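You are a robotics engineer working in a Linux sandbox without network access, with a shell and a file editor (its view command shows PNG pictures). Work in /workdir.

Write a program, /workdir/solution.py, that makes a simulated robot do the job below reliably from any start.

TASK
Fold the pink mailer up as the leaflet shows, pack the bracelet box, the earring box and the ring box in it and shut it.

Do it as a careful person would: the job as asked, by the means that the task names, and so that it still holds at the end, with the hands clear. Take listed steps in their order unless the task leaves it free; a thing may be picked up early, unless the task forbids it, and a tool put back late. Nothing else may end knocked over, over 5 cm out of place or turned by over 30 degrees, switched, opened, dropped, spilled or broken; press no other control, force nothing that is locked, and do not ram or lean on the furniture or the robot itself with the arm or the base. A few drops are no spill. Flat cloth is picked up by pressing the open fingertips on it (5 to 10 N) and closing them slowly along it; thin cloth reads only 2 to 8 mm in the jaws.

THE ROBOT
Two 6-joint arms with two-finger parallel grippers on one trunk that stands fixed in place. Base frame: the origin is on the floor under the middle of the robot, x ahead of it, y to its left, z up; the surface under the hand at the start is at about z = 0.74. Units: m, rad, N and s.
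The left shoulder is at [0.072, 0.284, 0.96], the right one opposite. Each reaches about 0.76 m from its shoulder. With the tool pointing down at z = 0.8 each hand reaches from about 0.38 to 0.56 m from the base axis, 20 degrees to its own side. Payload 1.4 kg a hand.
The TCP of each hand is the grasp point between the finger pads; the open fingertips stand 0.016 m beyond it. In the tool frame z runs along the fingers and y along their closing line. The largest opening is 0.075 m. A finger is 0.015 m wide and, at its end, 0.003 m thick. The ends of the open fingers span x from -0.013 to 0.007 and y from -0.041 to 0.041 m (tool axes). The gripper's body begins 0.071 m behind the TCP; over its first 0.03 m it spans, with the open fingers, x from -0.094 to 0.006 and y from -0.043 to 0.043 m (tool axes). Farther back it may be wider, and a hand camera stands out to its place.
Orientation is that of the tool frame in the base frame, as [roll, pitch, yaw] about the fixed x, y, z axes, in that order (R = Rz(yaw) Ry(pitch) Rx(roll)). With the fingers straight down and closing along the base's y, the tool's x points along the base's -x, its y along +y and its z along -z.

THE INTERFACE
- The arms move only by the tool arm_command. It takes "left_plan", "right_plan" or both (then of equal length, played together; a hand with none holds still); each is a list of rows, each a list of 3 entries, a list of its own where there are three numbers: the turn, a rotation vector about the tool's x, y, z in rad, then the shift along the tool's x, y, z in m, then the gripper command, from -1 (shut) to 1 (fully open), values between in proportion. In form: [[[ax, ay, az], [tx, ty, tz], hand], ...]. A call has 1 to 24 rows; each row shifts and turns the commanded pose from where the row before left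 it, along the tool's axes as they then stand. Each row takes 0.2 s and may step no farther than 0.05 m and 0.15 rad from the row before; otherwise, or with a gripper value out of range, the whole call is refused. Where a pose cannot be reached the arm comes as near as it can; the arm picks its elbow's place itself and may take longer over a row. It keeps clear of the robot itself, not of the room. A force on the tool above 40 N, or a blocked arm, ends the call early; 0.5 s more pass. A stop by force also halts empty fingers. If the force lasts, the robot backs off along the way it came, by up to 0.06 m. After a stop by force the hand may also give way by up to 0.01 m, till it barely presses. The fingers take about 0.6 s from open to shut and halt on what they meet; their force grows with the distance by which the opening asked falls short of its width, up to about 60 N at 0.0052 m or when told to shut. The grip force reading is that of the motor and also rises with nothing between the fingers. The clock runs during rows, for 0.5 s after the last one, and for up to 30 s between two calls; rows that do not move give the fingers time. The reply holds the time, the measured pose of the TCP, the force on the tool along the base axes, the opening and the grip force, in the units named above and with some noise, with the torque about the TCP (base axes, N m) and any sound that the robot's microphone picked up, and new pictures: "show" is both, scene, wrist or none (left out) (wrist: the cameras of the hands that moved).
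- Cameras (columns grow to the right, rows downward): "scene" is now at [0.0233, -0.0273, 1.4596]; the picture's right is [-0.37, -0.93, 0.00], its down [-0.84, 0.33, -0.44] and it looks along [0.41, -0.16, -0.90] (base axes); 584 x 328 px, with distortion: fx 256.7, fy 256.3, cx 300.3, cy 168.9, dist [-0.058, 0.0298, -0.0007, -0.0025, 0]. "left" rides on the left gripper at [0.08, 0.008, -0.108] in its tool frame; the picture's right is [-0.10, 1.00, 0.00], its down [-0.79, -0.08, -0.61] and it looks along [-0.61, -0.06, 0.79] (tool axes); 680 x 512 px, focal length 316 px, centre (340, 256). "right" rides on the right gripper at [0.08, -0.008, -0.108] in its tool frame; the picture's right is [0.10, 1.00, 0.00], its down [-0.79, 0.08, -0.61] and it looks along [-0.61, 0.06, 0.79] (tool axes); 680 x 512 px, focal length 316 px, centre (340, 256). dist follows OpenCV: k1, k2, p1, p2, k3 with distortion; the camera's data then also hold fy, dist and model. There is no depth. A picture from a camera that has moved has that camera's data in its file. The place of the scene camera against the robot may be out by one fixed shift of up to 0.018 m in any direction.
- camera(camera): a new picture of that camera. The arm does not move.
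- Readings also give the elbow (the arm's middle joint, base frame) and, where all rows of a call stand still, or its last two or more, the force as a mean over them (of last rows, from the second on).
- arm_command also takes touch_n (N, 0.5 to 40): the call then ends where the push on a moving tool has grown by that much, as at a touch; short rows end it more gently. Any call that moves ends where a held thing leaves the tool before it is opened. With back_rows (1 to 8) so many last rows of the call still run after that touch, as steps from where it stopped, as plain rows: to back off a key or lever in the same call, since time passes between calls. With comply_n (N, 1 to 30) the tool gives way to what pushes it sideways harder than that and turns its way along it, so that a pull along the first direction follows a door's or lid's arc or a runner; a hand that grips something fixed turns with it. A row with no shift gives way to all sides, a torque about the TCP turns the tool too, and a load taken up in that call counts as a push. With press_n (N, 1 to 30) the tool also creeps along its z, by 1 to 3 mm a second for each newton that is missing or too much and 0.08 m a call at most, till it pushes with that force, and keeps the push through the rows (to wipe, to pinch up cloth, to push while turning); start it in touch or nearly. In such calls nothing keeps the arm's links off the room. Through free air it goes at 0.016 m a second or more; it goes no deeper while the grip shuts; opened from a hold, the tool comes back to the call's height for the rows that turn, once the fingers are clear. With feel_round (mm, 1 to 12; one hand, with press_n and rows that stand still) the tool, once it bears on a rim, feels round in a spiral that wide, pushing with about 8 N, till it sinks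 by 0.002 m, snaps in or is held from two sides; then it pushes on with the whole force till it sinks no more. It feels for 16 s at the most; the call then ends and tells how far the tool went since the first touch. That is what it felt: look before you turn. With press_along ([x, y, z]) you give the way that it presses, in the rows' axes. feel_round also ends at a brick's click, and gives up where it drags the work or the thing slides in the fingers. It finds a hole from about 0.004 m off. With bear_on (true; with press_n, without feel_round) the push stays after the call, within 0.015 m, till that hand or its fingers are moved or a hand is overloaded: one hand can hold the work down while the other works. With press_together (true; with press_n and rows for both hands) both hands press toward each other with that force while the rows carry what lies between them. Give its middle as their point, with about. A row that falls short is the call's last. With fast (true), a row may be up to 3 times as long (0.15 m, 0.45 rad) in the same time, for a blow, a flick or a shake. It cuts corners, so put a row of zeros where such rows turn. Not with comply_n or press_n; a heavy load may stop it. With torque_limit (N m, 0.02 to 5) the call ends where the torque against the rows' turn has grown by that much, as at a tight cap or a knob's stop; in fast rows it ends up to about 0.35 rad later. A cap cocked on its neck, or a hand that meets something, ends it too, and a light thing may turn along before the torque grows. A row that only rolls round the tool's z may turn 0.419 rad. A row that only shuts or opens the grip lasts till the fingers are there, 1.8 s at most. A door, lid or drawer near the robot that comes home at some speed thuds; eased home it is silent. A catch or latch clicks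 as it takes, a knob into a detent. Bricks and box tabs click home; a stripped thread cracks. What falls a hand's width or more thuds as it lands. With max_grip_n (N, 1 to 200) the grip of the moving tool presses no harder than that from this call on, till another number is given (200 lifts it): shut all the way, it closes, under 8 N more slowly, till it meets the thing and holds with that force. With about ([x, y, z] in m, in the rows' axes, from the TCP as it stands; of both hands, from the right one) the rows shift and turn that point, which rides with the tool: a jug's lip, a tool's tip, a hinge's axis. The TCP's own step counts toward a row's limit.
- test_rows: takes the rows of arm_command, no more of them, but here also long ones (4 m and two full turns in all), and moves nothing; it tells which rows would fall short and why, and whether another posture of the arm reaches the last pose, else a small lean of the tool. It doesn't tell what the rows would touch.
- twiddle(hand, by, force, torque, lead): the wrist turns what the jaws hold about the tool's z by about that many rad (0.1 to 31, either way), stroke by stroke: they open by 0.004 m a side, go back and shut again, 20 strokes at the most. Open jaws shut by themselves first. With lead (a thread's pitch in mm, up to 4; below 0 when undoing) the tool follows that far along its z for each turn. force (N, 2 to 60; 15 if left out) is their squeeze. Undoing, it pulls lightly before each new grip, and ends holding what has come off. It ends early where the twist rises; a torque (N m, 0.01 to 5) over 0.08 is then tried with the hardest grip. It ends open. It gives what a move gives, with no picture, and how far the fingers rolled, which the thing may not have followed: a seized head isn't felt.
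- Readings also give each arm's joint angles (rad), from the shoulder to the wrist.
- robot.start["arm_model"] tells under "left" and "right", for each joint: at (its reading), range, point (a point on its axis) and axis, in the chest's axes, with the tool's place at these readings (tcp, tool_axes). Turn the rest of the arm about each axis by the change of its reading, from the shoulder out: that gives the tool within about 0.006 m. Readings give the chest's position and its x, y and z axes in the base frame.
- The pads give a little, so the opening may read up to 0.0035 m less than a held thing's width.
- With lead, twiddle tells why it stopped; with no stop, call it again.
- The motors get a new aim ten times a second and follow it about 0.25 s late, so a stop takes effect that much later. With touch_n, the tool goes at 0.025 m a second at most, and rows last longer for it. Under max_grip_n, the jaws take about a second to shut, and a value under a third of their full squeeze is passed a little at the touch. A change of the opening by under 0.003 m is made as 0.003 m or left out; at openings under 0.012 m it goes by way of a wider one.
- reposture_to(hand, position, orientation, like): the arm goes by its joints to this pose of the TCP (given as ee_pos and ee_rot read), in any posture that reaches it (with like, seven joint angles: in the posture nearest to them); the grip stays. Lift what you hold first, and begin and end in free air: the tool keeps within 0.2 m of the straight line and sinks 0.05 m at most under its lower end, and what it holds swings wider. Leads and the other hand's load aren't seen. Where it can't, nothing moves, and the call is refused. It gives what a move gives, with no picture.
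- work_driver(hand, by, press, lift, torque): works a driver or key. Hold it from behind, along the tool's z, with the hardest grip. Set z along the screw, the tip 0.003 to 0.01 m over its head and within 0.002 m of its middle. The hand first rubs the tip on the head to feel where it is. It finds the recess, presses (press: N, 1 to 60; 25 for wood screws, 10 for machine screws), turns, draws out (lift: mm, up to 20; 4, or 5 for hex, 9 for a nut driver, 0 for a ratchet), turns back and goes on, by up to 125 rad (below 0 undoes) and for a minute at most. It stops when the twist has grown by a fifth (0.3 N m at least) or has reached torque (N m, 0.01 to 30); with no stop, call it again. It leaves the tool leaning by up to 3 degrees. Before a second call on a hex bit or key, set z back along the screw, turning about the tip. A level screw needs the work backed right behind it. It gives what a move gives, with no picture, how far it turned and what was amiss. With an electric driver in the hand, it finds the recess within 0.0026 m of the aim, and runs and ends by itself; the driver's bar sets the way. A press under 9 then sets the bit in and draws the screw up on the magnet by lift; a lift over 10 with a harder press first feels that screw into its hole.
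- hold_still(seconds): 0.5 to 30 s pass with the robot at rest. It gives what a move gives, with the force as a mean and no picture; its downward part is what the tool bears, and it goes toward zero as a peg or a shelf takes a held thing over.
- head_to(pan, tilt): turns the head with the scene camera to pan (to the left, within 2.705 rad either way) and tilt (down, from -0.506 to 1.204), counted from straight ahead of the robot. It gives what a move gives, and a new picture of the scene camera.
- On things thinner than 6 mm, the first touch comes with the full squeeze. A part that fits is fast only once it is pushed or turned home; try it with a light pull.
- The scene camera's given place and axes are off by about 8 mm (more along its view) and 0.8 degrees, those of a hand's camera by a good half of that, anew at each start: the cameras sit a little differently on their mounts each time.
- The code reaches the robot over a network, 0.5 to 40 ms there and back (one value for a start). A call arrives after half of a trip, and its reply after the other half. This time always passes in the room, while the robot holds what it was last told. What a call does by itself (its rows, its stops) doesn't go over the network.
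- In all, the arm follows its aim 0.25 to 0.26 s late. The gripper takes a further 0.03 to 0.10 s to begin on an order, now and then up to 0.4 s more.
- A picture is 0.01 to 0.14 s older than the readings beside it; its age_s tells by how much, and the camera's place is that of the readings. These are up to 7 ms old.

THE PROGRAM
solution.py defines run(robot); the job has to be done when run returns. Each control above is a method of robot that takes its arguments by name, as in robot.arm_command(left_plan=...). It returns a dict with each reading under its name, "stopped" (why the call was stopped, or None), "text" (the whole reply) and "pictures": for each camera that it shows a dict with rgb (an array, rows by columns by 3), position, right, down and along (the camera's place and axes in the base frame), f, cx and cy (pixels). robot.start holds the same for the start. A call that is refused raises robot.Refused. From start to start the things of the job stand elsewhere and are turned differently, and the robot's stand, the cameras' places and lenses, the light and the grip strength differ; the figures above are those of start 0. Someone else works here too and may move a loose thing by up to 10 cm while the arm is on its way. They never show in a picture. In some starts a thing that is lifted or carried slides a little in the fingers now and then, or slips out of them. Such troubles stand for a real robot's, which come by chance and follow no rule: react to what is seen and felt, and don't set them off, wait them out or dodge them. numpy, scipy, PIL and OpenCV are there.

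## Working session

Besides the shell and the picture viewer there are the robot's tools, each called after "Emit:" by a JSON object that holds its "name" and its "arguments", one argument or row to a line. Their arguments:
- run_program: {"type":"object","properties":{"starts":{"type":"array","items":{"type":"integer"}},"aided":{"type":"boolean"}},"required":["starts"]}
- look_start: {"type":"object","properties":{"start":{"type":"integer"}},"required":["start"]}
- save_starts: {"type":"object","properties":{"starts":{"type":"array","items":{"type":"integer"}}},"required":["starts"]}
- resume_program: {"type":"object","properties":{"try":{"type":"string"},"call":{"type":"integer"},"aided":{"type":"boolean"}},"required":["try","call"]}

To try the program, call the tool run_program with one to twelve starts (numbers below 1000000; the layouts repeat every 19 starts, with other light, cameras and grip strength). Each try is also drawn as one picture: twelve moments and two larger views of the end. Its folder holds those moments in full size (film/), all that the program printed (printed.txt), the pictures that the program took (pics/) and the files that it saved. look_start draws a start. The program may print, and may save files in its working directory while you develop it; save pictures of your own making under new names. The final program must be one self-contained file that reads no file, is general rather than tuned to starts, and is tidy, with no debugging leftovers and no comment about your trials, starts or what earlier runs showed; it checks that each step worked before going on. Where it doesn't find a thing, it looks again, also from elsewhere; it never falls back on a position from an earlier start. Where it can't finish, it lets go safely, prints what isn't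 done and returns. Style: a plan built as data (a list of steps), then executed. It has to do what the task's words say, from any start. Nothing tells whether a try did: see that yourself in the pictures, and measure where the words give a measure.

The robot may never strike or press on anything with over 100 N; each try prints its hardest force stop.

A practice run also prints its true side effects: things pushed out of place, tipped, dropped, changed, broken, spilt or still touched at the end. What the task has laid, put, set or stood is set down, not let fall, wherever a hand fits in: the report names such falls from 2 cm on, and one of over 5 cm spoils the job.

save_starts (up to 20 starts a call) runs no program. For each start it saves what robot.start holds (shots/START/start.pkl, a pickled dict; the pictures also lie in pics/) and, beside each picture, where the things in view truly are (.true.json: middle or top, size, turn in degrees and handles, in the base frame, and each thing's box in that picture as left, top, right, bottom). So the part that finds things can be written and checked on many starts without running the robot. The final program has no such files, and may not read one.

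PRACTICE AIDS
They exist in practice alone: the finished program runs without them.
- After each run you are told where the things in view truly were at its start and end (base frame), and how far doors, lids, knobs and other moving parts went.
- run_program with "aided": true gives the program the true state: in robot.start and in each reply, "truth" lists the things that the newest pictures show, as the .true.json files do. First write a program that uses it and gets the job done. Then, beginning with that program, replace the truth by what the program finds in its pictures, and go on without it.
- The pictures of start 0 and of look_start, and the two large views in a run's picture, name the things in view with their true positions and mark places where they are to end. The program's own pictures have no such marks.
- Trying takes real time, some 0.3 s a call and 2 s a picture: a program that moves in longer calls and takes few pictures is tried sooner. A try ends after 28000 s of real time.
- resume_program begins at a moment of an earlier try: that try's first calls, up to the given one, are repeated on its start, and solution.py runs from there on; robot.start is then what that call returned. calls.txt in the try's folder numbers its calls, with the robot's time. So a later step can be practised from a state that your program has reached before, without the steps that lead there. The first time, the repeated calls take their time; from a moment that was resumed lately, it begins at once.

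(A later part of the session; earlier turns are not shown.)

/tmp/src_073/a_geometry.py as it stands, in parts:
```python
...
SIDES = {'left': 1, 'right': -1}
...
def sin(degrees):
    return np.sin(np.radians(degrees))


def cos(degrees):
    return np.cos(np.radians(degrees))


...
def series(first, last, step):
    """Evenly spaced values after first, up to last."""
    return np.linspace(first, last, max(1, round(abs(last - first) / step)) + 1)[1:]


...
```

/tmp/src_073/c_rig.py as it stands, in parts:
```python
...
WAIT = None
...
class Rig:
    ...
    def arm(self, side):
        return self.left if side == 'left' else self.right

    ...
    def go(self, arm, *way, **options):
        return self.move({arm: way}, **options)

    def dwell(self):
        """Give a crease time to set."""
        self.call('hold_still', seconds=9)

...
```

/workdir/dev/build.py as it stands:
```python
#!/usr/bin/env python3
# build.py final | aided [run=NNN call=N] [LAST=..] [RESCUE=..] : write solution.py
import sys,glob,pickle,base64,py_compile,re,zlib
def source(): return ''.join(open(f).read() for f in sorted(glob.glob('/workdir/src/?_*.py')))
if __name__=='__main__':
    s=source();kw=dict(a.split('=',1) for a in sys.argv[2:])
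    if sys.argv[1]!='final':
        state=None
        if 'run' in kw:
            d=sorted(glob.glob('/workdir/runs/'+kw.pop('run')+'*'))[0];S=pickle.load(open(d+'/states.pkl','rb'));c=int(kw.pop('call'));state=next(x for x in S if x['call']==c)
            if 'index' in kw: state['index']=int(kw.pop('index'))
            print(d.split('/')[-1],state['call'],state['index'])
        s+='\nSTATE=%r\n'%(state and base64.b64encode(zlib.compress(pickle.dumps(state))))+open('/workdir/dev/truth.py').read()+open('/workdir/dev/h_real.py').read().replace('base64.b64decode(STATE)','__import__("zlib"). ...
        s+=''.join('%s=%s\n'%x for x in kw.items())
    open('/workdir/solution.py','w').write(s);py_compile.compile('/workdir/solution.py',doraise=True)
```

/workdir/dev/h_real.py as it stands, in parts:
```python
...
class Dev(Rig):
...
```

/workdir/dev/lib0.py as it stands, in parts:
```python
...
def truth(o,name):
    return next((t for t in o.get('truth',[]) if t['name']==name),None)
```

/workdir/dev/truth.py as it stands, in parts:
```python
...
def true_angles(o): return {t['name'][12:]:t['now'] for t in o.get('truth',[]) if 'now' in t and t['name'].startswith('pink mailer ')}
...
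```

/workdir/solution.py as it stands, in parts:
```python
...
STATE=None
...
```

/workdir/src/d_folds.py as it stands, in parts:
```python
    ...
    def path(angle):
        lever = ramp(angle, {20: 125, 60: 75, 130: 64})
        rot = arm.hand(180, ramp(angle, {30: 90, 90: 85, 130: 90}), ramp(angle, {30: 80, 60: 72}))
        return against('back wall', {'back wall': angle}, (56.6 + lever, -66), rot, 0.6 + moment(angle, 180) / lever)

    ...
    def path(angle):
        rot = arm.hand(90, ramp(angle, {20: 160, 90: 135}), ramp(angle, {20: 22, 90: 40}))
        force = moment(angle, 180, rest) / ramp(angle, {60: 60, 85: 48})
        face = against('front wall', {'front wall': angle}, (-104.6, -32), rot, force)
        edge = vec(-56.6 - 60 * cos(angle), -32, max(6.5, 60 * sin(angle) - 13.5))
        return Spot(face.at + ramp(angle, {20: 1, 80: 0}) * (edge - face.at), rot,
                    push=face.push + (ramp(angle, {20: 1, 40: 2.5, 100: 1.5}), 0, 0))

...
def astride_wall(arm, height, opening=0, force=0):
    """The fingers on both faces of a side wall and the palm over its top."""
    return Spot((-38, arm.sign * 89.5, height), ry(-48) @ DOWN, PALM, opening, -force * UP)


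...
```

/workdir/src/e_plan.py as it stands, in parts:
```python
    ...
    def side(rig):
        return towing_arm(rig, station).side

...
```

```bash
cd /workdir; cat dev/h_dry.py dev/h_local.py | cut -c1-330
```

```text
#!/usr/bin/env python3
import sys,os,time,pickle,numpy as np
import build,lay2
G={'__name__':'sol'};exec(compile(build.source()+open('/workdir/dev/truth.py').read(),'sol','exec'),G);globals().update({k:v for k,v in G.items() if k[0]!='_'})
class Bot:
    start=pickle.load(open('/workdir/shots/13/start.pkl','rb'))
    class Refused(Exception): pass
CORN=np.array([(x,y,z) for x in(-94,6) for y in(-47,47) for z in(-85,-62)]+[(0,0,16)],float)
CAM=np.array([(x,y,z) for x in(-21,21) for y in(-21,21) for z in(-21,21)],float)@ry(-37).T+(88,0,-118)
class Dry(Rig):
    def reset(s): s.gap=0;s.margin=99;s.room=99;s.which='';s.low=999
    def call(s,name,**k): return dict(stopped=None,text='',pictures={})
    def approach(s,arm,spot): s.go(arm,spot)
    def views(s,r): return []
    def move(s,ways,frame=None,step=30,twist=7,**k):
        for a in ways:
            def solve(goal,joints,a=a):
                q,gap=Arm.solve(a,goal,joints);m=np.minimum(q-a.limits[:,0],a.limits[:,1]-q);s.gap=max(s.gap,gap)
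                if m.min()<s.margin: s.margin=m.min();s.which=a.side[0]+str(m.argmin());f=sys._getframe(3);s.line=(f if f.f_code.co_name!='go' else f.f_back).f_lineno
                b,P,_=a.chain(q);s.low=min(s.low,P[3:6,2].min()-740 if 0 else P[4,2]-740);w=b@CORN;c=b@CAM;s.room=min(s.room,np.maximum(w[:,0]-184,w[:,2]-890).min(),np.maximum(c[:,0]-156,c[:,2]-845).min());a.last=q
                return q,min(gap,24)
            a.solve=solve;a.last=a.joints
        rows,aims=s.interpolate(ways,frame or s.mailer.pose,max(step,25),max(twist,7))
        for a in ways:
            del a.solve;a.told,a.opening=rows[a][-1];a.read=a.told;a.joints=a.last;a.aim=aims[a];a.width=60
def rig_at(pose,angles):
    r=Dry(Bot);r.reset()
    for a in r.arms: a.errors[6]=10
    r.mailer.pose=pose;r.mailer.angles.update(angles);r.latched={s for s in SIDES if r.upright(s)};r.stand_by(*r.arms);r.reset();return r
G['press']=lambda rig,arm,spot,force:(rig.go(arm,spot),spot.at-5*UP)[1]
A0={};A1={'right inner wall':18,'left inner wall':18,'right lid wing':16};A2={**A1,'front wall':22};A3={**A2,'back wall':74,'lid':-14};A4={**A3,'front wall':83}
A5={**A4,**finished_side('right'),'back wall':86};A6={**A5,**finished_side('left')};A7={**A6,'right lid wing':92,'tuck flap':58}
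STEPS={'lipR':(lambda r:pinch_up(r,LIPS['right']),A0,0),'lipL':(lambda r:pinch_up(r,LIPS['left']),A0,0),'wing':(lambda r:pinch_up(r,WING),A0,0),'crease':(crease_front_wall,A1,0),'bcrease':(crease_back_wall,A2,0),'back':(raise_back_wall,{**A2,'back wall':27},0),
 'towL':(lambda r:slide_by_flap(r,r.left,r.mailer.pose),A1,0),'towR':(lambda r:slide_by_flap(r,r.right,r.mailer.pose),A1,0),
 'front':(raise_front_wall,A3,1),'Rbe':(lambda r:fold_back_ear(r,'right'),A4,1),'Lbe':(lambda r:fold_back_ear(r,'left'),A4,1),'Rfe':(lambda r:fold_front_ear(r,'right'),A4,1),'Lfe':(lambda r:fold_front_ear(r,'left'),A4,1),
 'sideR':(lambda r:roll_side(r,'right'),A4,1),'sideL':(lambda r:roll_side(r,'left'),A5,1),'Rw':(crease_right_wing,A6,2),'tuck':(crease_tuck_flap,A6,2),'shut':(shut_lid,A7,2)}
def trial(name,x,y,yaw):
    f,A,_=STEPS[name];r=rig_at(on_table(x,y,yaw),A);f(r);return '%3s%4.0f%s%4.0f w%-3d'%('g%d'%r.gap if r.gap>1 else '',r.margin,r.which,r.room,r.low)
if __name__=='__main__':
    group=int(sys.argv[1]);poses=eval(sys.argv[2]);names=[n for n in STEPS if STEPS[n][2]==group] if group>=0 else sys.argv[3].split()
    print(' '*14+''.join('%14s'%n for n in names))
    for p in poses: print('%14s'%I(p)+''.join(' '+trial(n,*p) for n in names),flush=True)
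#!/usr/bin/env python3
# h_local.py key=value...: the program on my own model, seeing by truth.  layout=k first=i last=j
import sys,os,time,pickle,numpy as np
import sim,build,lay2
G={'__name__':'sol'};exec(compile(build.source()+open('/workdir/dev/truth.py').read(),'sol','exec'),G);globals().update({k:v for k,v in G.items() if k[0]!='_'})
Arm.SAG=np.zeros(6)
kw=dict(layout=13,first=1,last=99,verbose=0,gsm=4e-7,muf=.6,views=((200,30),),front=185,noise=0,bias=(0,0,0),state=None,snap=())
for a in sys.argv[1:]:
    k,v=a.split('=',1);kw[k]=eval(v)
O={k:kw.pop(k) for k in('layout','first','last','verbose','views','front','noise','bias','state','snap')}
m,b=lay2.layout(O['layout']);b={n:v or (420,330,20) for n,v in b.items()};b.update(kw.pop('put',{}))
SIDE={s+k:v for s in('left','right') for k,v in {' inner wall':95,' outer wall':89,' wall top':84,' front ear':90,' back ear':90}.items()}
PRE={'tray':dict(mailer=(380,0,0),latched=('right','left'),rest={'right lid wing':14,'back wall':88,'lid':-15,'front wall':88,**SIDE}),
     'ears':dict(mailer=(400,0,0),rest={'right lid wing':18,'back wall':79,'lid':-15,'front wall':83,'right inner wall':20,'left inner wall':20,'right front ear':85,'left front ear':85,'right back ear':85,'left back ear':85}),
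     'lips':dict(mailer=(310,0,-10),rest={'right lid wing':17,'right inner wall':18,'left inner wall':18}),None:dict(mailer=m)}[O['state']]
kw={**PRE,**kw,'rest':{**PRE.get('rest',{}),**kw.get('rest',{})}}
robot=sim.Sim(boxes=[(BOXES[n],(*v[:2],740+BOXES[n][2]/2,v[2])) for n,v in b.items()],**kw)
HAND=np.r_[np.concatenate([f*(1,g,1)+(0,g*20,0) for f in sim.FING for g in(1,-1)]),sim.box(-94,6,-47,47,-85,-62),sim.box(60,115,-30,30,-145,-90)]
LOW=[];rng=np.random.default_rng(kw.get('seed',0))
class Local(Rig):
    touch=set()
    def see(s):
        o=robot.reply();s.mailer.pose=true_mailer(o).nudged(O['noise']*rng.normal(size=6)*(1,1,0,0,0,.3)+np.r_[O['bias'],0,0,0]);s.mailer.angles.update({n:a+O['noise']*rng.normal() for n,a in true_angles(o).items()})
        for n,bx in s.boxes.items(): bx.pose=true_box(o,n)
    def views(s,reply): return [None]
    def track(s,views,expected): s.see();return True
    def approach(s,arm,spot): s.go(arm,spot,WAIT)
    def find(s,thing): s.see()
    def interpolate(s,ways,frame,step,twist):
        rows,aims=super().interpolate(ways,frame,step,twist)
        for a in rows:
            for p,op in rows[a]:
                P=HAND.copy();P[:-16,1]+=np.sign(P[:-16,1])*(op/2-20);w=(s.mailer.pose.inverse()@p)@P;LOW.extend((STEP,*x) for x in w[w[:,2]<26])
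        return rows,aims
    def move(s,ways,*k,show=None,**kw):
        o=super().move(ways,*k,show='x' if any(x in STEP for x in O['snap']) else None,**kw);t=robot.contacts()
        if O['verbose']:
            f=sys._getframe(1)
            while f.f_code.co_name in('go','move'): f=f.f_back
            print('   ',f.f_code.co_name,*['%s(%s) F(%s) w%.0f'%(a.side[0],I(s.mailer.pose.inverse()@(a.pose@TIP)),I(a.force),a.width) for a in ways],fmt(true_angles(o)),t,*([xyy(true_mailer(o).inverse()@true_box(o,n)) for n in s.packed] if O['verbose']>1 else []))
        s.touch|={x.split(':')[0] for x in t.split() if 'KEEP' in x or '!' in x or 'box' in x or any(p in x for p in('cam','wrist','motor','bar','fore','upper'))}
        return o
Thing.search=lambda *a,**k:False
def look_at(rig,arm,box,spot,frame):
    rig.go(arm,spot,WAIT,frame=frame);box.pose=true_box(robot.reply(),box.name)
G['look_at']=look_at;G['slippage']=lambda *a:0
def logged(step):
    def action(rig):
        global STEP;STEP=step.name;t=robot.d.time
        try: step.action(rig)
        finally:
            o=robot.reply();print('%4.0f %3.0fs %s: M%s'%(t,robot.d.time-t,step.name,xyy(true_mailer(o))),fmt({n:a for n,a in true_angles(o).items() if not(n.split()[0] in rig.latched if n.split()[0] in SIDES and 'wing' not in n else 0)}),*sorted(rig.touch),*([xyy(true_mailer(o).inverse()@true_box(o,n) if 'pack' in STEP else tru
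    return step._replace(action=action,needs=[logged(x) for x in step.needs])
os.chdir('/tmp');STEP='';rig=Local(robot);rig.table_front=O['front'];rig.bare_table=((MAP[...,0]>O['front'])&(MAP[...,0]<560)&(MAP[...,1]<415)&(MAP[...,1]>-540)).astype(np.uint8);rig.see()
for _ in kw.get('latched',()): rig.clicked=True;rig.survey()
rig.survey()
t0=time.time()
try:
    for i,step in enumerate(make_plan()):
        if O['first']<=i<=O['last']: carry_out(rig,logged(step))
except Trouble as t: print('STOPPED',t)
finally:
    if robot.shots: robot.picture(O['views'])
    pickle.dump(LOW,open('/tmp/low.pkl','wb'));print('end %.0fs real %.0fs'%(robot.d.time,time.time()-t0))
```

```bash
cd /workdir/dev; python3 - <<'E'
s=open('build.py').read()
s=s.replace("        s+=''.join('%s=%s\\n'%x for x in kw.items())","        if 'x' in kw: s+=open(kw.pop('x')).read()\n        s+=''.join('%s=%s\\n'%x for x in kw.items())")
open('build.py','w').write(s)
E
cat > /tmp/x1.py <<'E'
def tab(rig,arm,o,tag):
    A=true_angles(o)
    try:
        a,t,i=[A[arm.side+n] for n in(' outer wall',' wall top',' inner wall')]
        s='t%.1f y%.1f z%.2f'%(t,93.3+61*cos(a)+6.7*cos(a+t)+60.5*cos(a+t+i),1.5+61*sin(a)+6.7*sin(a+t)+60.5*sin(a+t+i))
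    except KeyError: s='?'
    print(tag,'F%.0f w%.1f g%.0f'%(arm.force[2],arm.width,o[arm.side+'_grip_force']),s,'CLICK'*rig.clicked)
def latch(rig, arm):
    astride, force = partial(astride_wall, arm), 18
    tab(rig,arm,rig.go(arm,WAIT),'start')
    for opening,load,squeeze in SEQ:
        if load==1: o=rig.go(arm, astride(64, opening, force), WAIT, WAIT, max_grip_n=squeeze);force += np.clip(28 - arm.force[2], -5, 5)
        else: o=rig.go(arm, astride(load, opening), WAIT, WAIT, max_grip_n=squeeze)
        tab(rig,arm,o,'%s,%s,%s f%.0f'%(opening,load,squeeze,force))
        if rig.clicked: break
    raise SystemExit
_run=run
def run(robot):
    try: _run(robot)
    except SystemExit: pass
E
./build.py aided run=073_start49 call=330 index=11 RESCUE=False x=/tmp/x1.py SEQ="[(13,71,30),(13,66,30),(13,1,30),(13,66,30),(9,66,30),(9,1,30),(9,1,30),(13,1,30),(13,66,30),(0,66,55),(0,66,3),(0,1,3),(13,1,30)]"
```

```text
073_start49 330 11
```

Emit:
{"name": "resume_program", "arguments": {
  "try": "073_start49",
  "call": 330,
  "aided": true
}}

```text
start 49: the program crashed; ended at 871 s after 0 calls; force stops 0; side effects: none; picture: runs/074_start49/film.png
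truly, at the start (base frame, m): pink mailer middle [0.45, 0.103, 0.741], turned -93.0 degrees; bracelet box middle [0.471, -0.278, 0.749], turned 41.0 degrees; pink mailer inside top [0.454, 0.103, 0.743], turned -93.0 degrees; earring box middle [0.374, -0.245, 0.749], turned -113.0 degrees; ring box middle [0.45, 0.364, 0.75], turned -84.0 degrees; pink mailer front wall middle [0.364, 0.107, 0.741], turned to 0.0 degrees (shut 90.0, open 0.0); pink mailer left front ear middle [0.37, 0.222, 0.741], turned to -0.0 degrees (shut 90.0, open 0.0); pink mailer right front ear middle [0.359, -0.008, 0.741], turned to -0.0 degrees (shut 90.0, open 0.0); pink mailer right inner wall middle [0.441, -0.088, 0.741], turned to 0.0 degrees (shut 90.0, open 0.0); pink mailer right wall top middle [0.443, -0.055, 0.741], turned to 0.0 degrees (shut 90.0, open 0.0); pink mailer left outer wall middle [0.456, 0.227, 0.741], turned to -0.0 degrees (shut 90.0, open 0.0); pink mailer right outer wall middle [0.444, -0.021, 0.741], turned to -0.0 degrees (shut 90.0, open 0.0); pink mailer left wall top middle [0.458, 0.261, 0.741], turned to 0.0 degrees (shut 90.0, open 0.0); pink mailer left inner wall middle [0.46, 0.294, 0.741], turned to 0.0 degrees (shut 90.0, open 0.0); pink mailer back wall middle [0.537, 0.099, 0.741], turned to -0.0 degrees (shut 90.0, open 0.0); pink mailer left back ear middle [0.542, 0.214, 0.741], turned to 0.0 degrees (shut 90.0, open 0.0)
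truly, at the end (base frame, m): pink mailer middle [0.38, -0.012, 0.741], turned -84.0 degrees; bracelet box middle [0.471, -0.407, 0.749], turned 1.0 degrees; pink mailer inside top [0.384, -0.011, 0.743], turned -84.0 degrees; earring box middle [0.299, -0.334, 0.749], turned -90.0 degrees; ring box middle [0.462, 0.396, 0.75], turned 0.0 degrees; pink mailer right lid wing middle [0.462, -0.107, 0.857], turned to 18.4 degrees (shut 90.0, open 0.0); pink mailer right wall top middle [0.389, -0.102, 0.803], turned to 81.6 degrees (shut 90.0, open 0.0); pink mailer left lid wing middle [0.446, 0.1, 0.855], turned to -1.3 degrees (shut 90.0, open 0.0); pink mailer left inner wall middle [0.359, 0.177, 0.751], turned to 17.4 degrees (shut 90.0, open 0.0); pink mailer right outer wall middle [0.39, -0.105, 0.772], turned to 89.6 degrees (shut 90.0, open 0.0); pink mailer right front ear middle [0.357, -0.105, 0.772], turned to 89.5 degrees (shut 90.0, open 0.0); pink mailer right inner wall middle [0.389, -0.098, 0.774], turned to 97.7 degrees (shut 90.0, open 0.0); pink mailer right back ear middle [0.422, -0.098, 0.772], turned to 89.5 degrees (shut 90.0, open 0.0); pink mailer left wall top middle [0.363, 0.145, 0.742], turned to 0.2 degrees (shut 90.0, open 0.0); pink mailer left back ear middle [0.402, 0.084, 0.772], turned to 84.1 degrees (shut 90.0, open 0.0); pink mailer left outer wall middle [0.366, 0.111, 0.742], turned to 0.0 degrees (shut 90.0, open 0.0)
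truly, parts that move: pink mailer front wall turns from 90 (shut) to 0 (open) degrees: 0 at the start, 0 to 139 on the way, 87.3 at the end; pink mailer left front ear turns from 90 (shut) to 0 (open) degrees: -0 at the start, -8.5 to 144.1 on the way, 85.4 at the end; pink mailer right front ear turns from 90 (shut) to 0 (open) degrees: -0 at the start, -8.5 to 143.4 on the way, 89.5 at the end; pink mailer right inner wall turns from 90 (shut) to 0 (open) degrees: 0 at the start, 0 to 117.7 on the way, 97.7 at the end; pink mailer right wall top turns from 90 (shut) to 0 (open) degrees: 0 at the start, -1.2 to 81.6 on the way, 81.6 at the end; pink mailer left outer wall turns from 90 (shut) to 0 (open) degrees: -0 at the start, -0.2 to 2 on the way, 0 at the end; pink mailer right outer wall turns from 90 (shut) to 0 (open) degrees: -0 at the start, -0.2 to 92.2 on the way, 89.6 at the end; pink mailer left wall top turns from 90 (shut) to 0 (open) degrees: 0 at the start, -0.7 to 4.7 on the way, 0.2 at the end
Traceback (most recent call last):
  File "solution.py", line 1860, in run
    try: _run(robot)
         ~~~~^^^^^^^
  File "solution.py", line 1832, in run
    RIG=rig=Dev(robot)
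            ~~~^^^^^^^
  File "solution.py", line 616, in __init__
    self.left, self.right = self.arms = [Arm(side, robot.start) for side in SIDES]
                                         ~~~^^^^^^^^^^^^^^^^^^^
  File "solution.py", line 507, in __init__
    self.mount = self.read.inverse() @ given_pose(start['pictures'][side])
                                                  ~~~~~~~~~~~~~~~~~^^^^^^
KeyError: 'left'
```

```bash
cd /workdir/dev; python3 - <<'E'
s=open('h_real.py').read()
s=s.replace("    RIG=rig=Dev(robot)\n","    if STATE: robot.start['pictures']={k:dict(position=[0,0,0],right=[1,0,0],down=[0,1,0],along=[0,0,1]) for k in SIDES}\n    RIG=rig=Dev(robot)\n")
open('h_real.py','w').write(s)
E
./build.py aided run=073_start49 call=330 index=11 RESCUE=False x=/tmp/x1.py SEQ="[(13,71,30),(13,66,30),(13,1,30),(13,66,30),(9,66,30),(9,1,30),(9,1,30),(13,1,30),(13,66,30),(0,66,55),(0,66,3),(0,1,3),(13,1,30)]"
```

```text
073_start49 330 11
```

Emit:
{"name": "resume_program", "arguments": {
  "try": "073_start49",
  "call": 330,
  "aided": true
}}

```text
start 49: the program ran to its end; ended at 900 s after 11 calls; force stops 0; side effects: order box is still touched; order box left roll is still touched; picture: runs/075_start49/film.png
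truly, at the start (base frame, m): pink mailer middle [0.45, 0.103, 0.741], turned -93.0 degrees; bracelet box middle [0.471, -0.278, 0.749], turned 41.0 degrees; pink mailer inside top [0.454, 0.103, 0.743], turned -93.0 degrees; earring box middle [0.374, -0.245, 0.749], turned -113.0 degrees; ring box middle [0.45, 0.364, 0.75], turned -84.0 degrees; pink mailer front wall middle [0.364, 0.107, 0.741], turned to 0.0 degrees (shut 90.0, open 0.0); pink mailer left front ear middle [0.37, 0.222, 0.741], turned to -0.0 degrees (shut 90.0, open 0.0); pink mailer right front ear middle [0.359, -0.008, 0.741], turned to -0.0 degrees (shut 90.0, open 0.0); pink mailer right inner wall middle [0.441, -0.088, 0.741], turned to 0.0 degrees (shut 90.0, open 0.0); pink mailer right wall top middle [0.443, -0.055, 0.741], turned to 0.0 degrees (shut 90.0, open 0.0); pink mailer left outer wall middle [0.456, 0.227, 0.741], turned to -0.0 degrees (shut 90.0, open 0.0); pink mailer right outer wall middle [0.444, -0.021, 0.741], turned to -0.0 degrees (shut 90.0, open 0.0); pink mailer left wall top middle [0.458, 0.261, 0.741], turned to 0.0 degrees (shut 90.0, open 0.0); pink mailer left inner wall middle [0.46, 0.294, 0.741], turned to 0.0 degrees (shut 90.0, open 0.0); pink mailer back wall middle [0.537, 0.099, 0.741], turned to -0.0 degrees (shut 90.0, open 0.0); pink mailer left back ear middle [0.542, 0.214, 0.741], turned to 0.0 degrees (shut 90.0, open 0.0)
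truly, at the end (base frame, m): pink mailer middle [0.381, -0.012, 0.741], turned -84.0 degrees; bracelet box middle [0.471, -0.407, 0.749], turned 1.0 degrees; pink mailer inside top [0.385, -0.012, 0.743], turned -84.0 degrees; earring box middle [0.299, -0.334, 0.749], turned -90.0 degrees; ring box middle [0.462, 0.396, 0.75], turned 0.0 degrees; pink mailer left outer wall middle [0.372, 0.081, 0.772], turned to 89.6 degrees (shut 90.0, open 0.0); pink mailer left inner wall middle [0.372, 0.074, 0.773], turned to 90.4 degrees (shut 90.0, open 0.0); pink mailer left back ear middle [0.404, 0.081, 0.771], turned to 89.5 degrees (shut 90.0, open 0.0); pink mailer left wall top middle [0.372, 0.078, 0.803], turned to 89.6 degrees (shut 90.0, open 0.0); pink mailer left front ear middle [0.34, 0.074, 0.771], turned to 89.5 degrees (shut 90.0, open 0.0); pink mailer right inner wall middle [0.39, -0.098, 0.774], turned to 98.1 degrees (shut 90.0, open 0.0); pink mailer right outer wall middle [0.39, -0.105, 0.772], turned to 89.6 degrees (shut 90.0, open 0.0); pink mailer right front ear middle [0.358, -0.105, 0.771], turned to 89.5 degrees (shut 90.0, open 0.0); pink mailer right back ear middle [0.422, -0.099, 0.771], turned to 89.5 degrees (shut 90.0, open 0.0); pink mailer right wall top middle [0.39, -0.102, 0.803], turned to 81.2 degrees (shut 90.0, open 0.0); pink mailer front wall middle [0.324, -0.018, 0.772], turned to 89.1 degrees (shut 90.0, open 0.0)
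truly, parts that move: pink mailer front wall turns from 90 (shut) to 0 (open) degrees: 0 at the start, 0 to 89.1 on the way, 89.1 at the end; pink mailer left front ear turns from 90 (shut) to 0 (open) degrees: -0 at the start, -0 to 90 on the way, 89.5 at the end; pink mailer right front ear turns from 90 (shut) to 0 (open) degrees: -0 at the start, -0 to 89.5 on the way, 89.5 at the end; pink mailer right inner wall turns from 90 (shut) to 0 (open) degrees: 0 at the start, 0 to 98.1 on the way, 98.1 at the end; pink mailer right wall top turns from 90 (shut) to 0 (open) degrees: 0 at the start, 0 to 81.6 on the way, 81.2 at the end; pink mailer left outer wall turns from 90 (shut) to 0 (open) degrees: -0 at the start, -0 to 90.4 on the way, 89.6 at the end; pink mailer right outer wall turns from 90 (shut) to 0 (open) degrees: -0 at the start, -0 to 89.6 on the way, 89.6 at the end; pink mailer left wall top turns from 90 (shut) to 0 (open) degrees: 0 at the start, 0 to 89.6 on the way, 89.6 at the end
start F4 w8.6 g52 t71.7 y87.0 z4.11 
13,71,30 f18 F2 w12.5 g0 t72.4 y85.9 z4.06 
13,66,30 f18 F3 w12.5 g0 t73.2 y85.9 z3.97 
13,1,30 f21 F25 w12.5 g0 t89.6 y86.6 z2.09 CLICK
```

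```bash
cd /workdir; cat > /tmp/tab2.py <<'E'
import sys,glob,pickle
sys.path.insert(0,'/workdir/dev')
import build
exec(build.source()+open('/workdir/dev/truth.py').read())
for d in sorted(glob.glob('/workdir/runs/%s_*/log.pkl'%sys.argv[1])):
    L=pickle.load(open(d,'rb'));out=[];side=None;prev=None
    for l in L:
        if l['by'] in('latch','roll_over'):
            A=true_angles(l)
            if prev not in('latch','roll_over','back_wall_upright'): out.append([]);side=min(SIDES,key=lambda s:l[s+'_ee_rot'][1]*-1 if 0 else -abs(l[s+'_ee_rot'][1]))
            elif prev=='back_wall_upright' and l['by']=='roll_over': out.append([]);side='right'
            try:
                o,t,i=[A[side+n] for n in(' outer wall',' wall top',' inner wall')];y=93.3+61*cos(o)+6.7*cos(o+t)+60.5*cos(o+t+i)
                s='%.0f%s'%(t,'+' if y>86.6 else '=' if y>85.75 else '-')
            except KeyError: s='?'
            if not out[-1] or '*' not in out[-1][-1]: out[-1].append(s+'*'*('click' in l['text'])+'!'*bool(l['stopped']))
            if len(out[-1])==1: out[-1][0]=side[0]+':'
        prev=l['by']
    for o in out[:2]: print(d.split('/')[3][9:],' '.join(o))
E
python3 /tmp/tab2.py '07[23]'
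```

```text
19 r: 56+ 53- 61- 65+ 65+ 69- 70- 70- 69+ 73= 80=*
19 l: 68+ 69= 86=*
21 r: 56+ 55- 64- 66+ 67+ 69- 69- 70- 71+ 78= 83+*
21 l: 68+ 70- 70- 70- 70+ 89=*
22 r: 55+ 55- 59- 64+ 65+ 68- 69- 71+ 73+ 79= 82+*
22 l: 70+ 69- 70- 69- 69= 70= 70= 69= 71+ 70- 70- 69- 69- 70- 70- 69- 71+ 89=*
26 r: 56+ 55- 60- 63+! 64+ 64+ 68- 69- 73+ 74+ 80=*
26 l: 70+ 69= 70= 69= 69= 69= 70= 79+ 80+ 89+*
27 r: 56+ 55- 66- 68+! 68+ 68+ 70- 70- 70- 71+ 78= 81+*
27 l: 72+ 73= 89=*
30 r: 56+ 55- 63- 66+ 67+ 69- 69- 68+! 71+ 72+ 79= 84+*
30 l: 72+ 75= 89=*
36 r: 56+ 52- 65- 66+ 66+ 69- 69- 71+! 72+ 73+ 81+*
36 l: 56+ 47- 66-! 70- 73+! 73+ 74+ 70- 70- 70- 72+ 89+*
37 r: 56+ 53- 68- 69+! 69+ 69+ 76= 80=*
37 l: 70+ 69- 70- 69- 74+!
28 r: 56+ 55- 67- 68+! 68+ 69+ 72= 77= 80+*
28 l: 56+ 54- 70- 69=! 80+ 80+*
34 r: 56+ 54- 61- 64+ 64+ 67- 69- 70+ 71+ 79= 82+*
34 l: 95- 91- 82-!
38 r: 56+ 54- 65- 67+ 69+ 69- 70- 70= 68+!
38 r: 42-
40 r: 56+ 54- 62- 65+ 65+ 68- 70- 69- 70+ 75= 80=*
40 l: 72+ 69- 70- 69- 71+ 70- 70- 69- 69- 70- 70- 69- 71+ 70- 70- 69- 69- 70- 70- 69- 72+ 90=*
41 r: 56+ 53- 59- 63+! 63+ 63+ 67- 69- 69= 69+ 75= 80=*
41 l: 68+ 69- 70- 70- 71+ 89=*
43 r: 56+ 53- 68- 69- 70+ 75= 80=*
43 l: 56+ 51- 70- 69- 72+ 70- 70- 73+! 73+ 74+ 90+*
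48 r: 56+ 54- 62- 66+ 66+ 69- 70- 70- 69+ 73= 80=*
48 l: 70+ 69- 69- 69- 72+ 70- 70- 69- 69- 70- 70- 69- 72+ 89=*
49 r: 63+ 57- 66- 67+ 68+ 69- 70- 72+! 72+ 72+ 80=*
49 l: 69+ 69- 70- 70- 72+ 70- 70- 70- 70- 70- 70- 69- 72+ 70- 70- 69- 69- 70- 70- 69- 72+ 70- 70- 69- 69-
50 r: 56+ 55- 63- 66+! 66+ 66+ 69- 70- 70-! 71+ 72+ 80=*
50 l: 70+ 71- 71-! 70-! 70-! 71- 70- 72+ 70- 70- 69- 70+ 89=*
52 r: 56+ 55- 61- 65+ 66+ 68- 69- 70+!
56 r: 56+ 54- 70- 70+ 71+ 76= 80=*
56 l: 69+ 69- 70- 70- 72+ 89=*
```

```bash
cd /workdir/dev; cat >> /tmp/x1.py <<'E'
PAUSE=0;CLOSE=16
def roll_over(rig, arm, path):
    if PAUSE: rig.dwell()
    rig.go(arm, *map(path, series(174, 236, 6)), step=5)
    rig.go(arm, astride_wall(arm, 71, None), astride_wall(arm, 71, CLOSE), WAIT, WAIT, WAIT, max_grip_n=55)
E
./build.py aided run=073_start49 call=330 index=11 RESCUE=False x=/tmp/x1.py SEQ="[(13,66,30),(13,1,30),(13,1,30),(0,1,55),(0,1,5),(0,1,5),(13,1,30),(13,66,30),(9,66,30),(9,1,30),(9,1,30),(13,1,30)]"
```

```text
073_start49 330 11
```

Emit:
{"name": "resume_program", "arguments": {
  "try": "073_start49",
  "call": 330
}}

```text
start 49: the program ran to its end; ended at 905 s after 15 calls; force stops 0; side effects: order box is still touched; order box left side is still touched; order box left inner is still touched; order box left roll is still touched; picture: runs/076_start49/film.png
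truly, at the start (base frame, m): pink mailer middle [0.45, 0.103, 0.741], turned -93.0 degrees; bracelet box middle [0.471, -0.278, 0.749], turned 41.0 degrees; pink mailer inside top [0.454, 0.103, 0.743], turned -93.0 degrees; earring box middle [0.374, -0.245, 0.749], turned -113.0 degrees; ring box middle [0.45, 0.364, 0.75], turned -84.0 degrees; pink mailer front wall middle [0.364, 0.107, 0.741], turned to 0.0 degrees (shut 90.0, open 0.0); pink mailer left front ear middle [0.37, 0.222, 0.741], turned to -0.0 degrees (shut 90.0, open 0.0); pink mailer right front ear middle [0.359, -0.008, 0.741], turned to -0.0 degrees (shut 90.0, open 0.0); pink mailer right inner wall middle [0.441, -0.088, 0.741], turned to 0.0 degrees (shut 90.0, open 0.0); pink mailer right wall top middle [0.443, -0.055, 0.741], turned to 0.0 degrees (shut 90.0, open 0.0); pink mailer left outer wall middle [0.456, 0.227, 0.741], turned to -0.0 degrees (shut 90.0, open 0.0); pink mailer right outer wall middle [0.444, -0.021, 0.741], turned to -0.0 degrees (shut 90.0, open 0.0); pink mailer left wall top middle [0.458, 0.261, 0.741], turned to 0.0 degrees (shut 90.0, open 0.0); pink mailer left inner wall middle [0.46, 0.294, 0.741], turned to 0.0 degrees (shut 90.0, open 0.0); pink mailer back wall middle [0.537, 0.099, 0.741], turned to -0.0 degrees (shut 90.0, open 0.0); pink mailer left back ear middle [0.542, 0.214, 0.741], turned to 0.0 degrees (shut 90.0, open 0.0)
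truly, at the end (base frame, m): pink mailer middle [0.381, -0.011, 0.741], turned -84.0 degrees; bracelet box middle [0.471, -0.407, 0.749], turned 1.0 degrees; pink mailer inside top [0.385, -0.011, 0.743], turned -84.0 degrees; earring box middle [0.299, -0.334, 0.749], turned -90.0 degrees; ring box middle [0.462, 0.396, 0.75], turned 0.0 degrees; pink mailer left outer wall middle [0.371, 0.082, 0.772], turned to 89.6 degrees (shut 90.0, open 0.0); pink mailer left inner wall middle [0.372, 0.075, 0.773], turned to 92.9 degrees (shut 90.0, open 0.0); pink mailer left back ear middle [0.404, 0.082, 0.772], turned to 89.5 degrees (shut 90.0, open 0.0); pink mailer left wall top middle [0.372, 0.079, 0.803], turned to 87.5 degrees (shut 90.0, open 0.0); pink mailer right inner wall middle [0.389, -0.097, 0.774], turned to 98.0 degrees (shut 90.0, open 0.0); pink mailer left front ear middle [0.339, 0.075, 0.771], turned to 89.5 degrees (shut 90.0, open 0.0); pink mailer right outer wall middle [0.39, -0.104, 0.772], turned to 89.6 degrees (shut 90.0, open 0.0); pink mailer right front ear middle [0.357, -0.104, 0.772], turned to 89.5 degrees (shut 90.0, open 0.0); pink mailer right back ear middle [0.422, -0.098, 0.772], turned to 89.5 degrees (shut 90.0, open 0.0); pink mailer right wall top middle [0.39, -0.101, 0.803], turned to 81.2 degrees (shut 90.0, open 0.0); pink mailer front wall middle [0.323, -0.017, 0.772], turned to 88.0 degrees (shut 90.0, open 0.0)
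truly, parts that move: pink mailer front wall turns from 90 (shut) to 0 (open) degrees: 0 at the start, 0 to 88 on the way, 88 at the end; pink mailer left front ear turns from 90 (shut) to 0 (open) degrees: -0 at the start, -0 to 90 on the way, 89.5 at the end; pink mailer right front ear turns from 90 (shut) to 0 (open) degrees: -0 at the start, -0 to 89.5 on the way, 89.5 at the end; pink mailer right inner wall turns from 90 (shut) to 0 (open) degrees: 0 at the start, 0 to 98 on the way, 98 at the end; pink mailer right wall top turns from 90 (shut) to 0 (open) degrees: 0 at the start, 0 to 81.6 on the way, 81.2 at the end; pink mailer left outer wall turns from 90 (shut) to 0 (open) degrees: -0 at the start, -0 to 90.4 on the way, 89.6 at the end; pink mailer right outer wall turns from 90 (shut) to 0 (open) degrees: -0 at the start, -0 to 89.6 on the way, 89.6 at the end; pink mailer left wall top turns from 90 (shut) to 0 (open) degrees: 0 at the start, 0 to 90 on the way, 87.5 at the end
start F4 w15.3 g6 ? 
13,66,30 f18 F11 w12.0 g8 ? 
13,1,30 f21 F25 w13.8 g0 ? 
13,1,30 f23 F27 w13.5 g0 ? 
0,1,55 f26 F25 w8.6 g52 ? 
0,1,5 f30 F24 w9.6 g5 ? CLICK
```

```bash
cd /workdir; ls; wc -l src/*; cat src/a_geometry.py
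```

```text
__pycache__
dev
pics
runs
shots
solution.py
src
start0
  112 src/a_geometry.py
  334 src/b_vision.py
  418 src/c_rig.py
  502 src/d_folds.py
  354 src/e_plan.py
 1720 total
"""Fold the pink mailer, pack the three jewellery boxes in it and shut it.

Lengths are in mm, angles in degrees and forces in N. In the mailer's frame x points
from the front wall to the lid, y to the left and z up from the table.
"""
import re
from collections import namedtuple
from contextlib import contextmanager
from functools import partial
from itertools import product, zip_longest

import cv2
import numpy as np
from scipy.optimize import least_squares
from scipy.spatial.transform import Rotation

TABLE = 740.0
CARD = 3.0
UP = np.array([0.0, 0.0, 1.0])
DOWN = np.diag([-1.0, 1.0, -1.0])
SIDES = {'left': 1, 'right': -1}


class Trouble(Exception):
    """A step could not be finished."""


# ---------------------------------------------------------------- geometry

def vec(*values):
    return np.array(values, float)


def unit(v):
    return v / (np.linalg.norm(v, axis=-1, keepdims=True) + 1e-12)


def sin(degrees):
    return np.sin(np.radians(degrees))


def cos(degrees):
    return np.cos(np.radians(degrees))


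def tan(degrees):
    return np.tan(np.radians(degrees))


def ramp(x, table):
    """The value at x of the broken line through a table {x: value}."""
    return float(np.interp(x, list(table), list(table.values())))


def series(first, last, step):
    """Evenly spaced values after first, up to last."""
    return np.linspace(first, last, max(1, round(abs(last - first) / step)) + 1)[1:]


def turn(axis, degrees):
    """Rotation matrix about a unit axis."""
    x, y, z = axis
    k = np.array([[0, -z, y], [z, 0, -x], [-y, x, 0]], float)
    return np.eye(3) + sin(degrees) * k + (1 - cos(degrees)) * k @ k


rx, ry, rz = (partial(turn, axis) for axis in np.eye(3))


def exp_rot(v):
    """Rotation matrix of a rotation vector."""
    return turn(unit(v), np.linalg.norm(v))


def log_rot(rot):
    """Rotation vector of a rotation matrix."""
    return np.degrees(Rotation.from_matrix(rot).as_rotvec())


class Pose:
    """A rigid frame: its origin and its axes."""

    def __init__(self, at=(0, 0, 0), rot=np.eye(3)):
        self.at, self.rot = np.array(at, float), rot

    def __matmul__(self, other):
        if isinstance(other, Pose):
            return Pose(self.at + self.rot @ other.at, self.rot @ other.rot)
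        return np.asarray(other, float) @ self.rot.T + self.at

    @property
    def yaw(self):
        return np.degrees(np.arctan2(self.rot[1, 0], self.rot[0, 0]))

    def inverse(self):
        return Pose(-self.rot.T @ self.at, self.rot.T)

    def nudged(self, change):
        return Pose(self.at + change[:3], exp_rot(change[3:]) @ self.rot)

    def change_to(self, other):
        return np.r_[other.at - self.at, log_rot(other.rot @ self.rot.T)]

    def near(self, other, distance, angle):
        change = self.change_to(other)
        return np.linalg.norm(change[:3]) <= distance and np.linalg.norm(change[3:]) <= angle


def on_table(x, y, yaw):
    return Pose((x, y, TABLE), rz(yaw))
```

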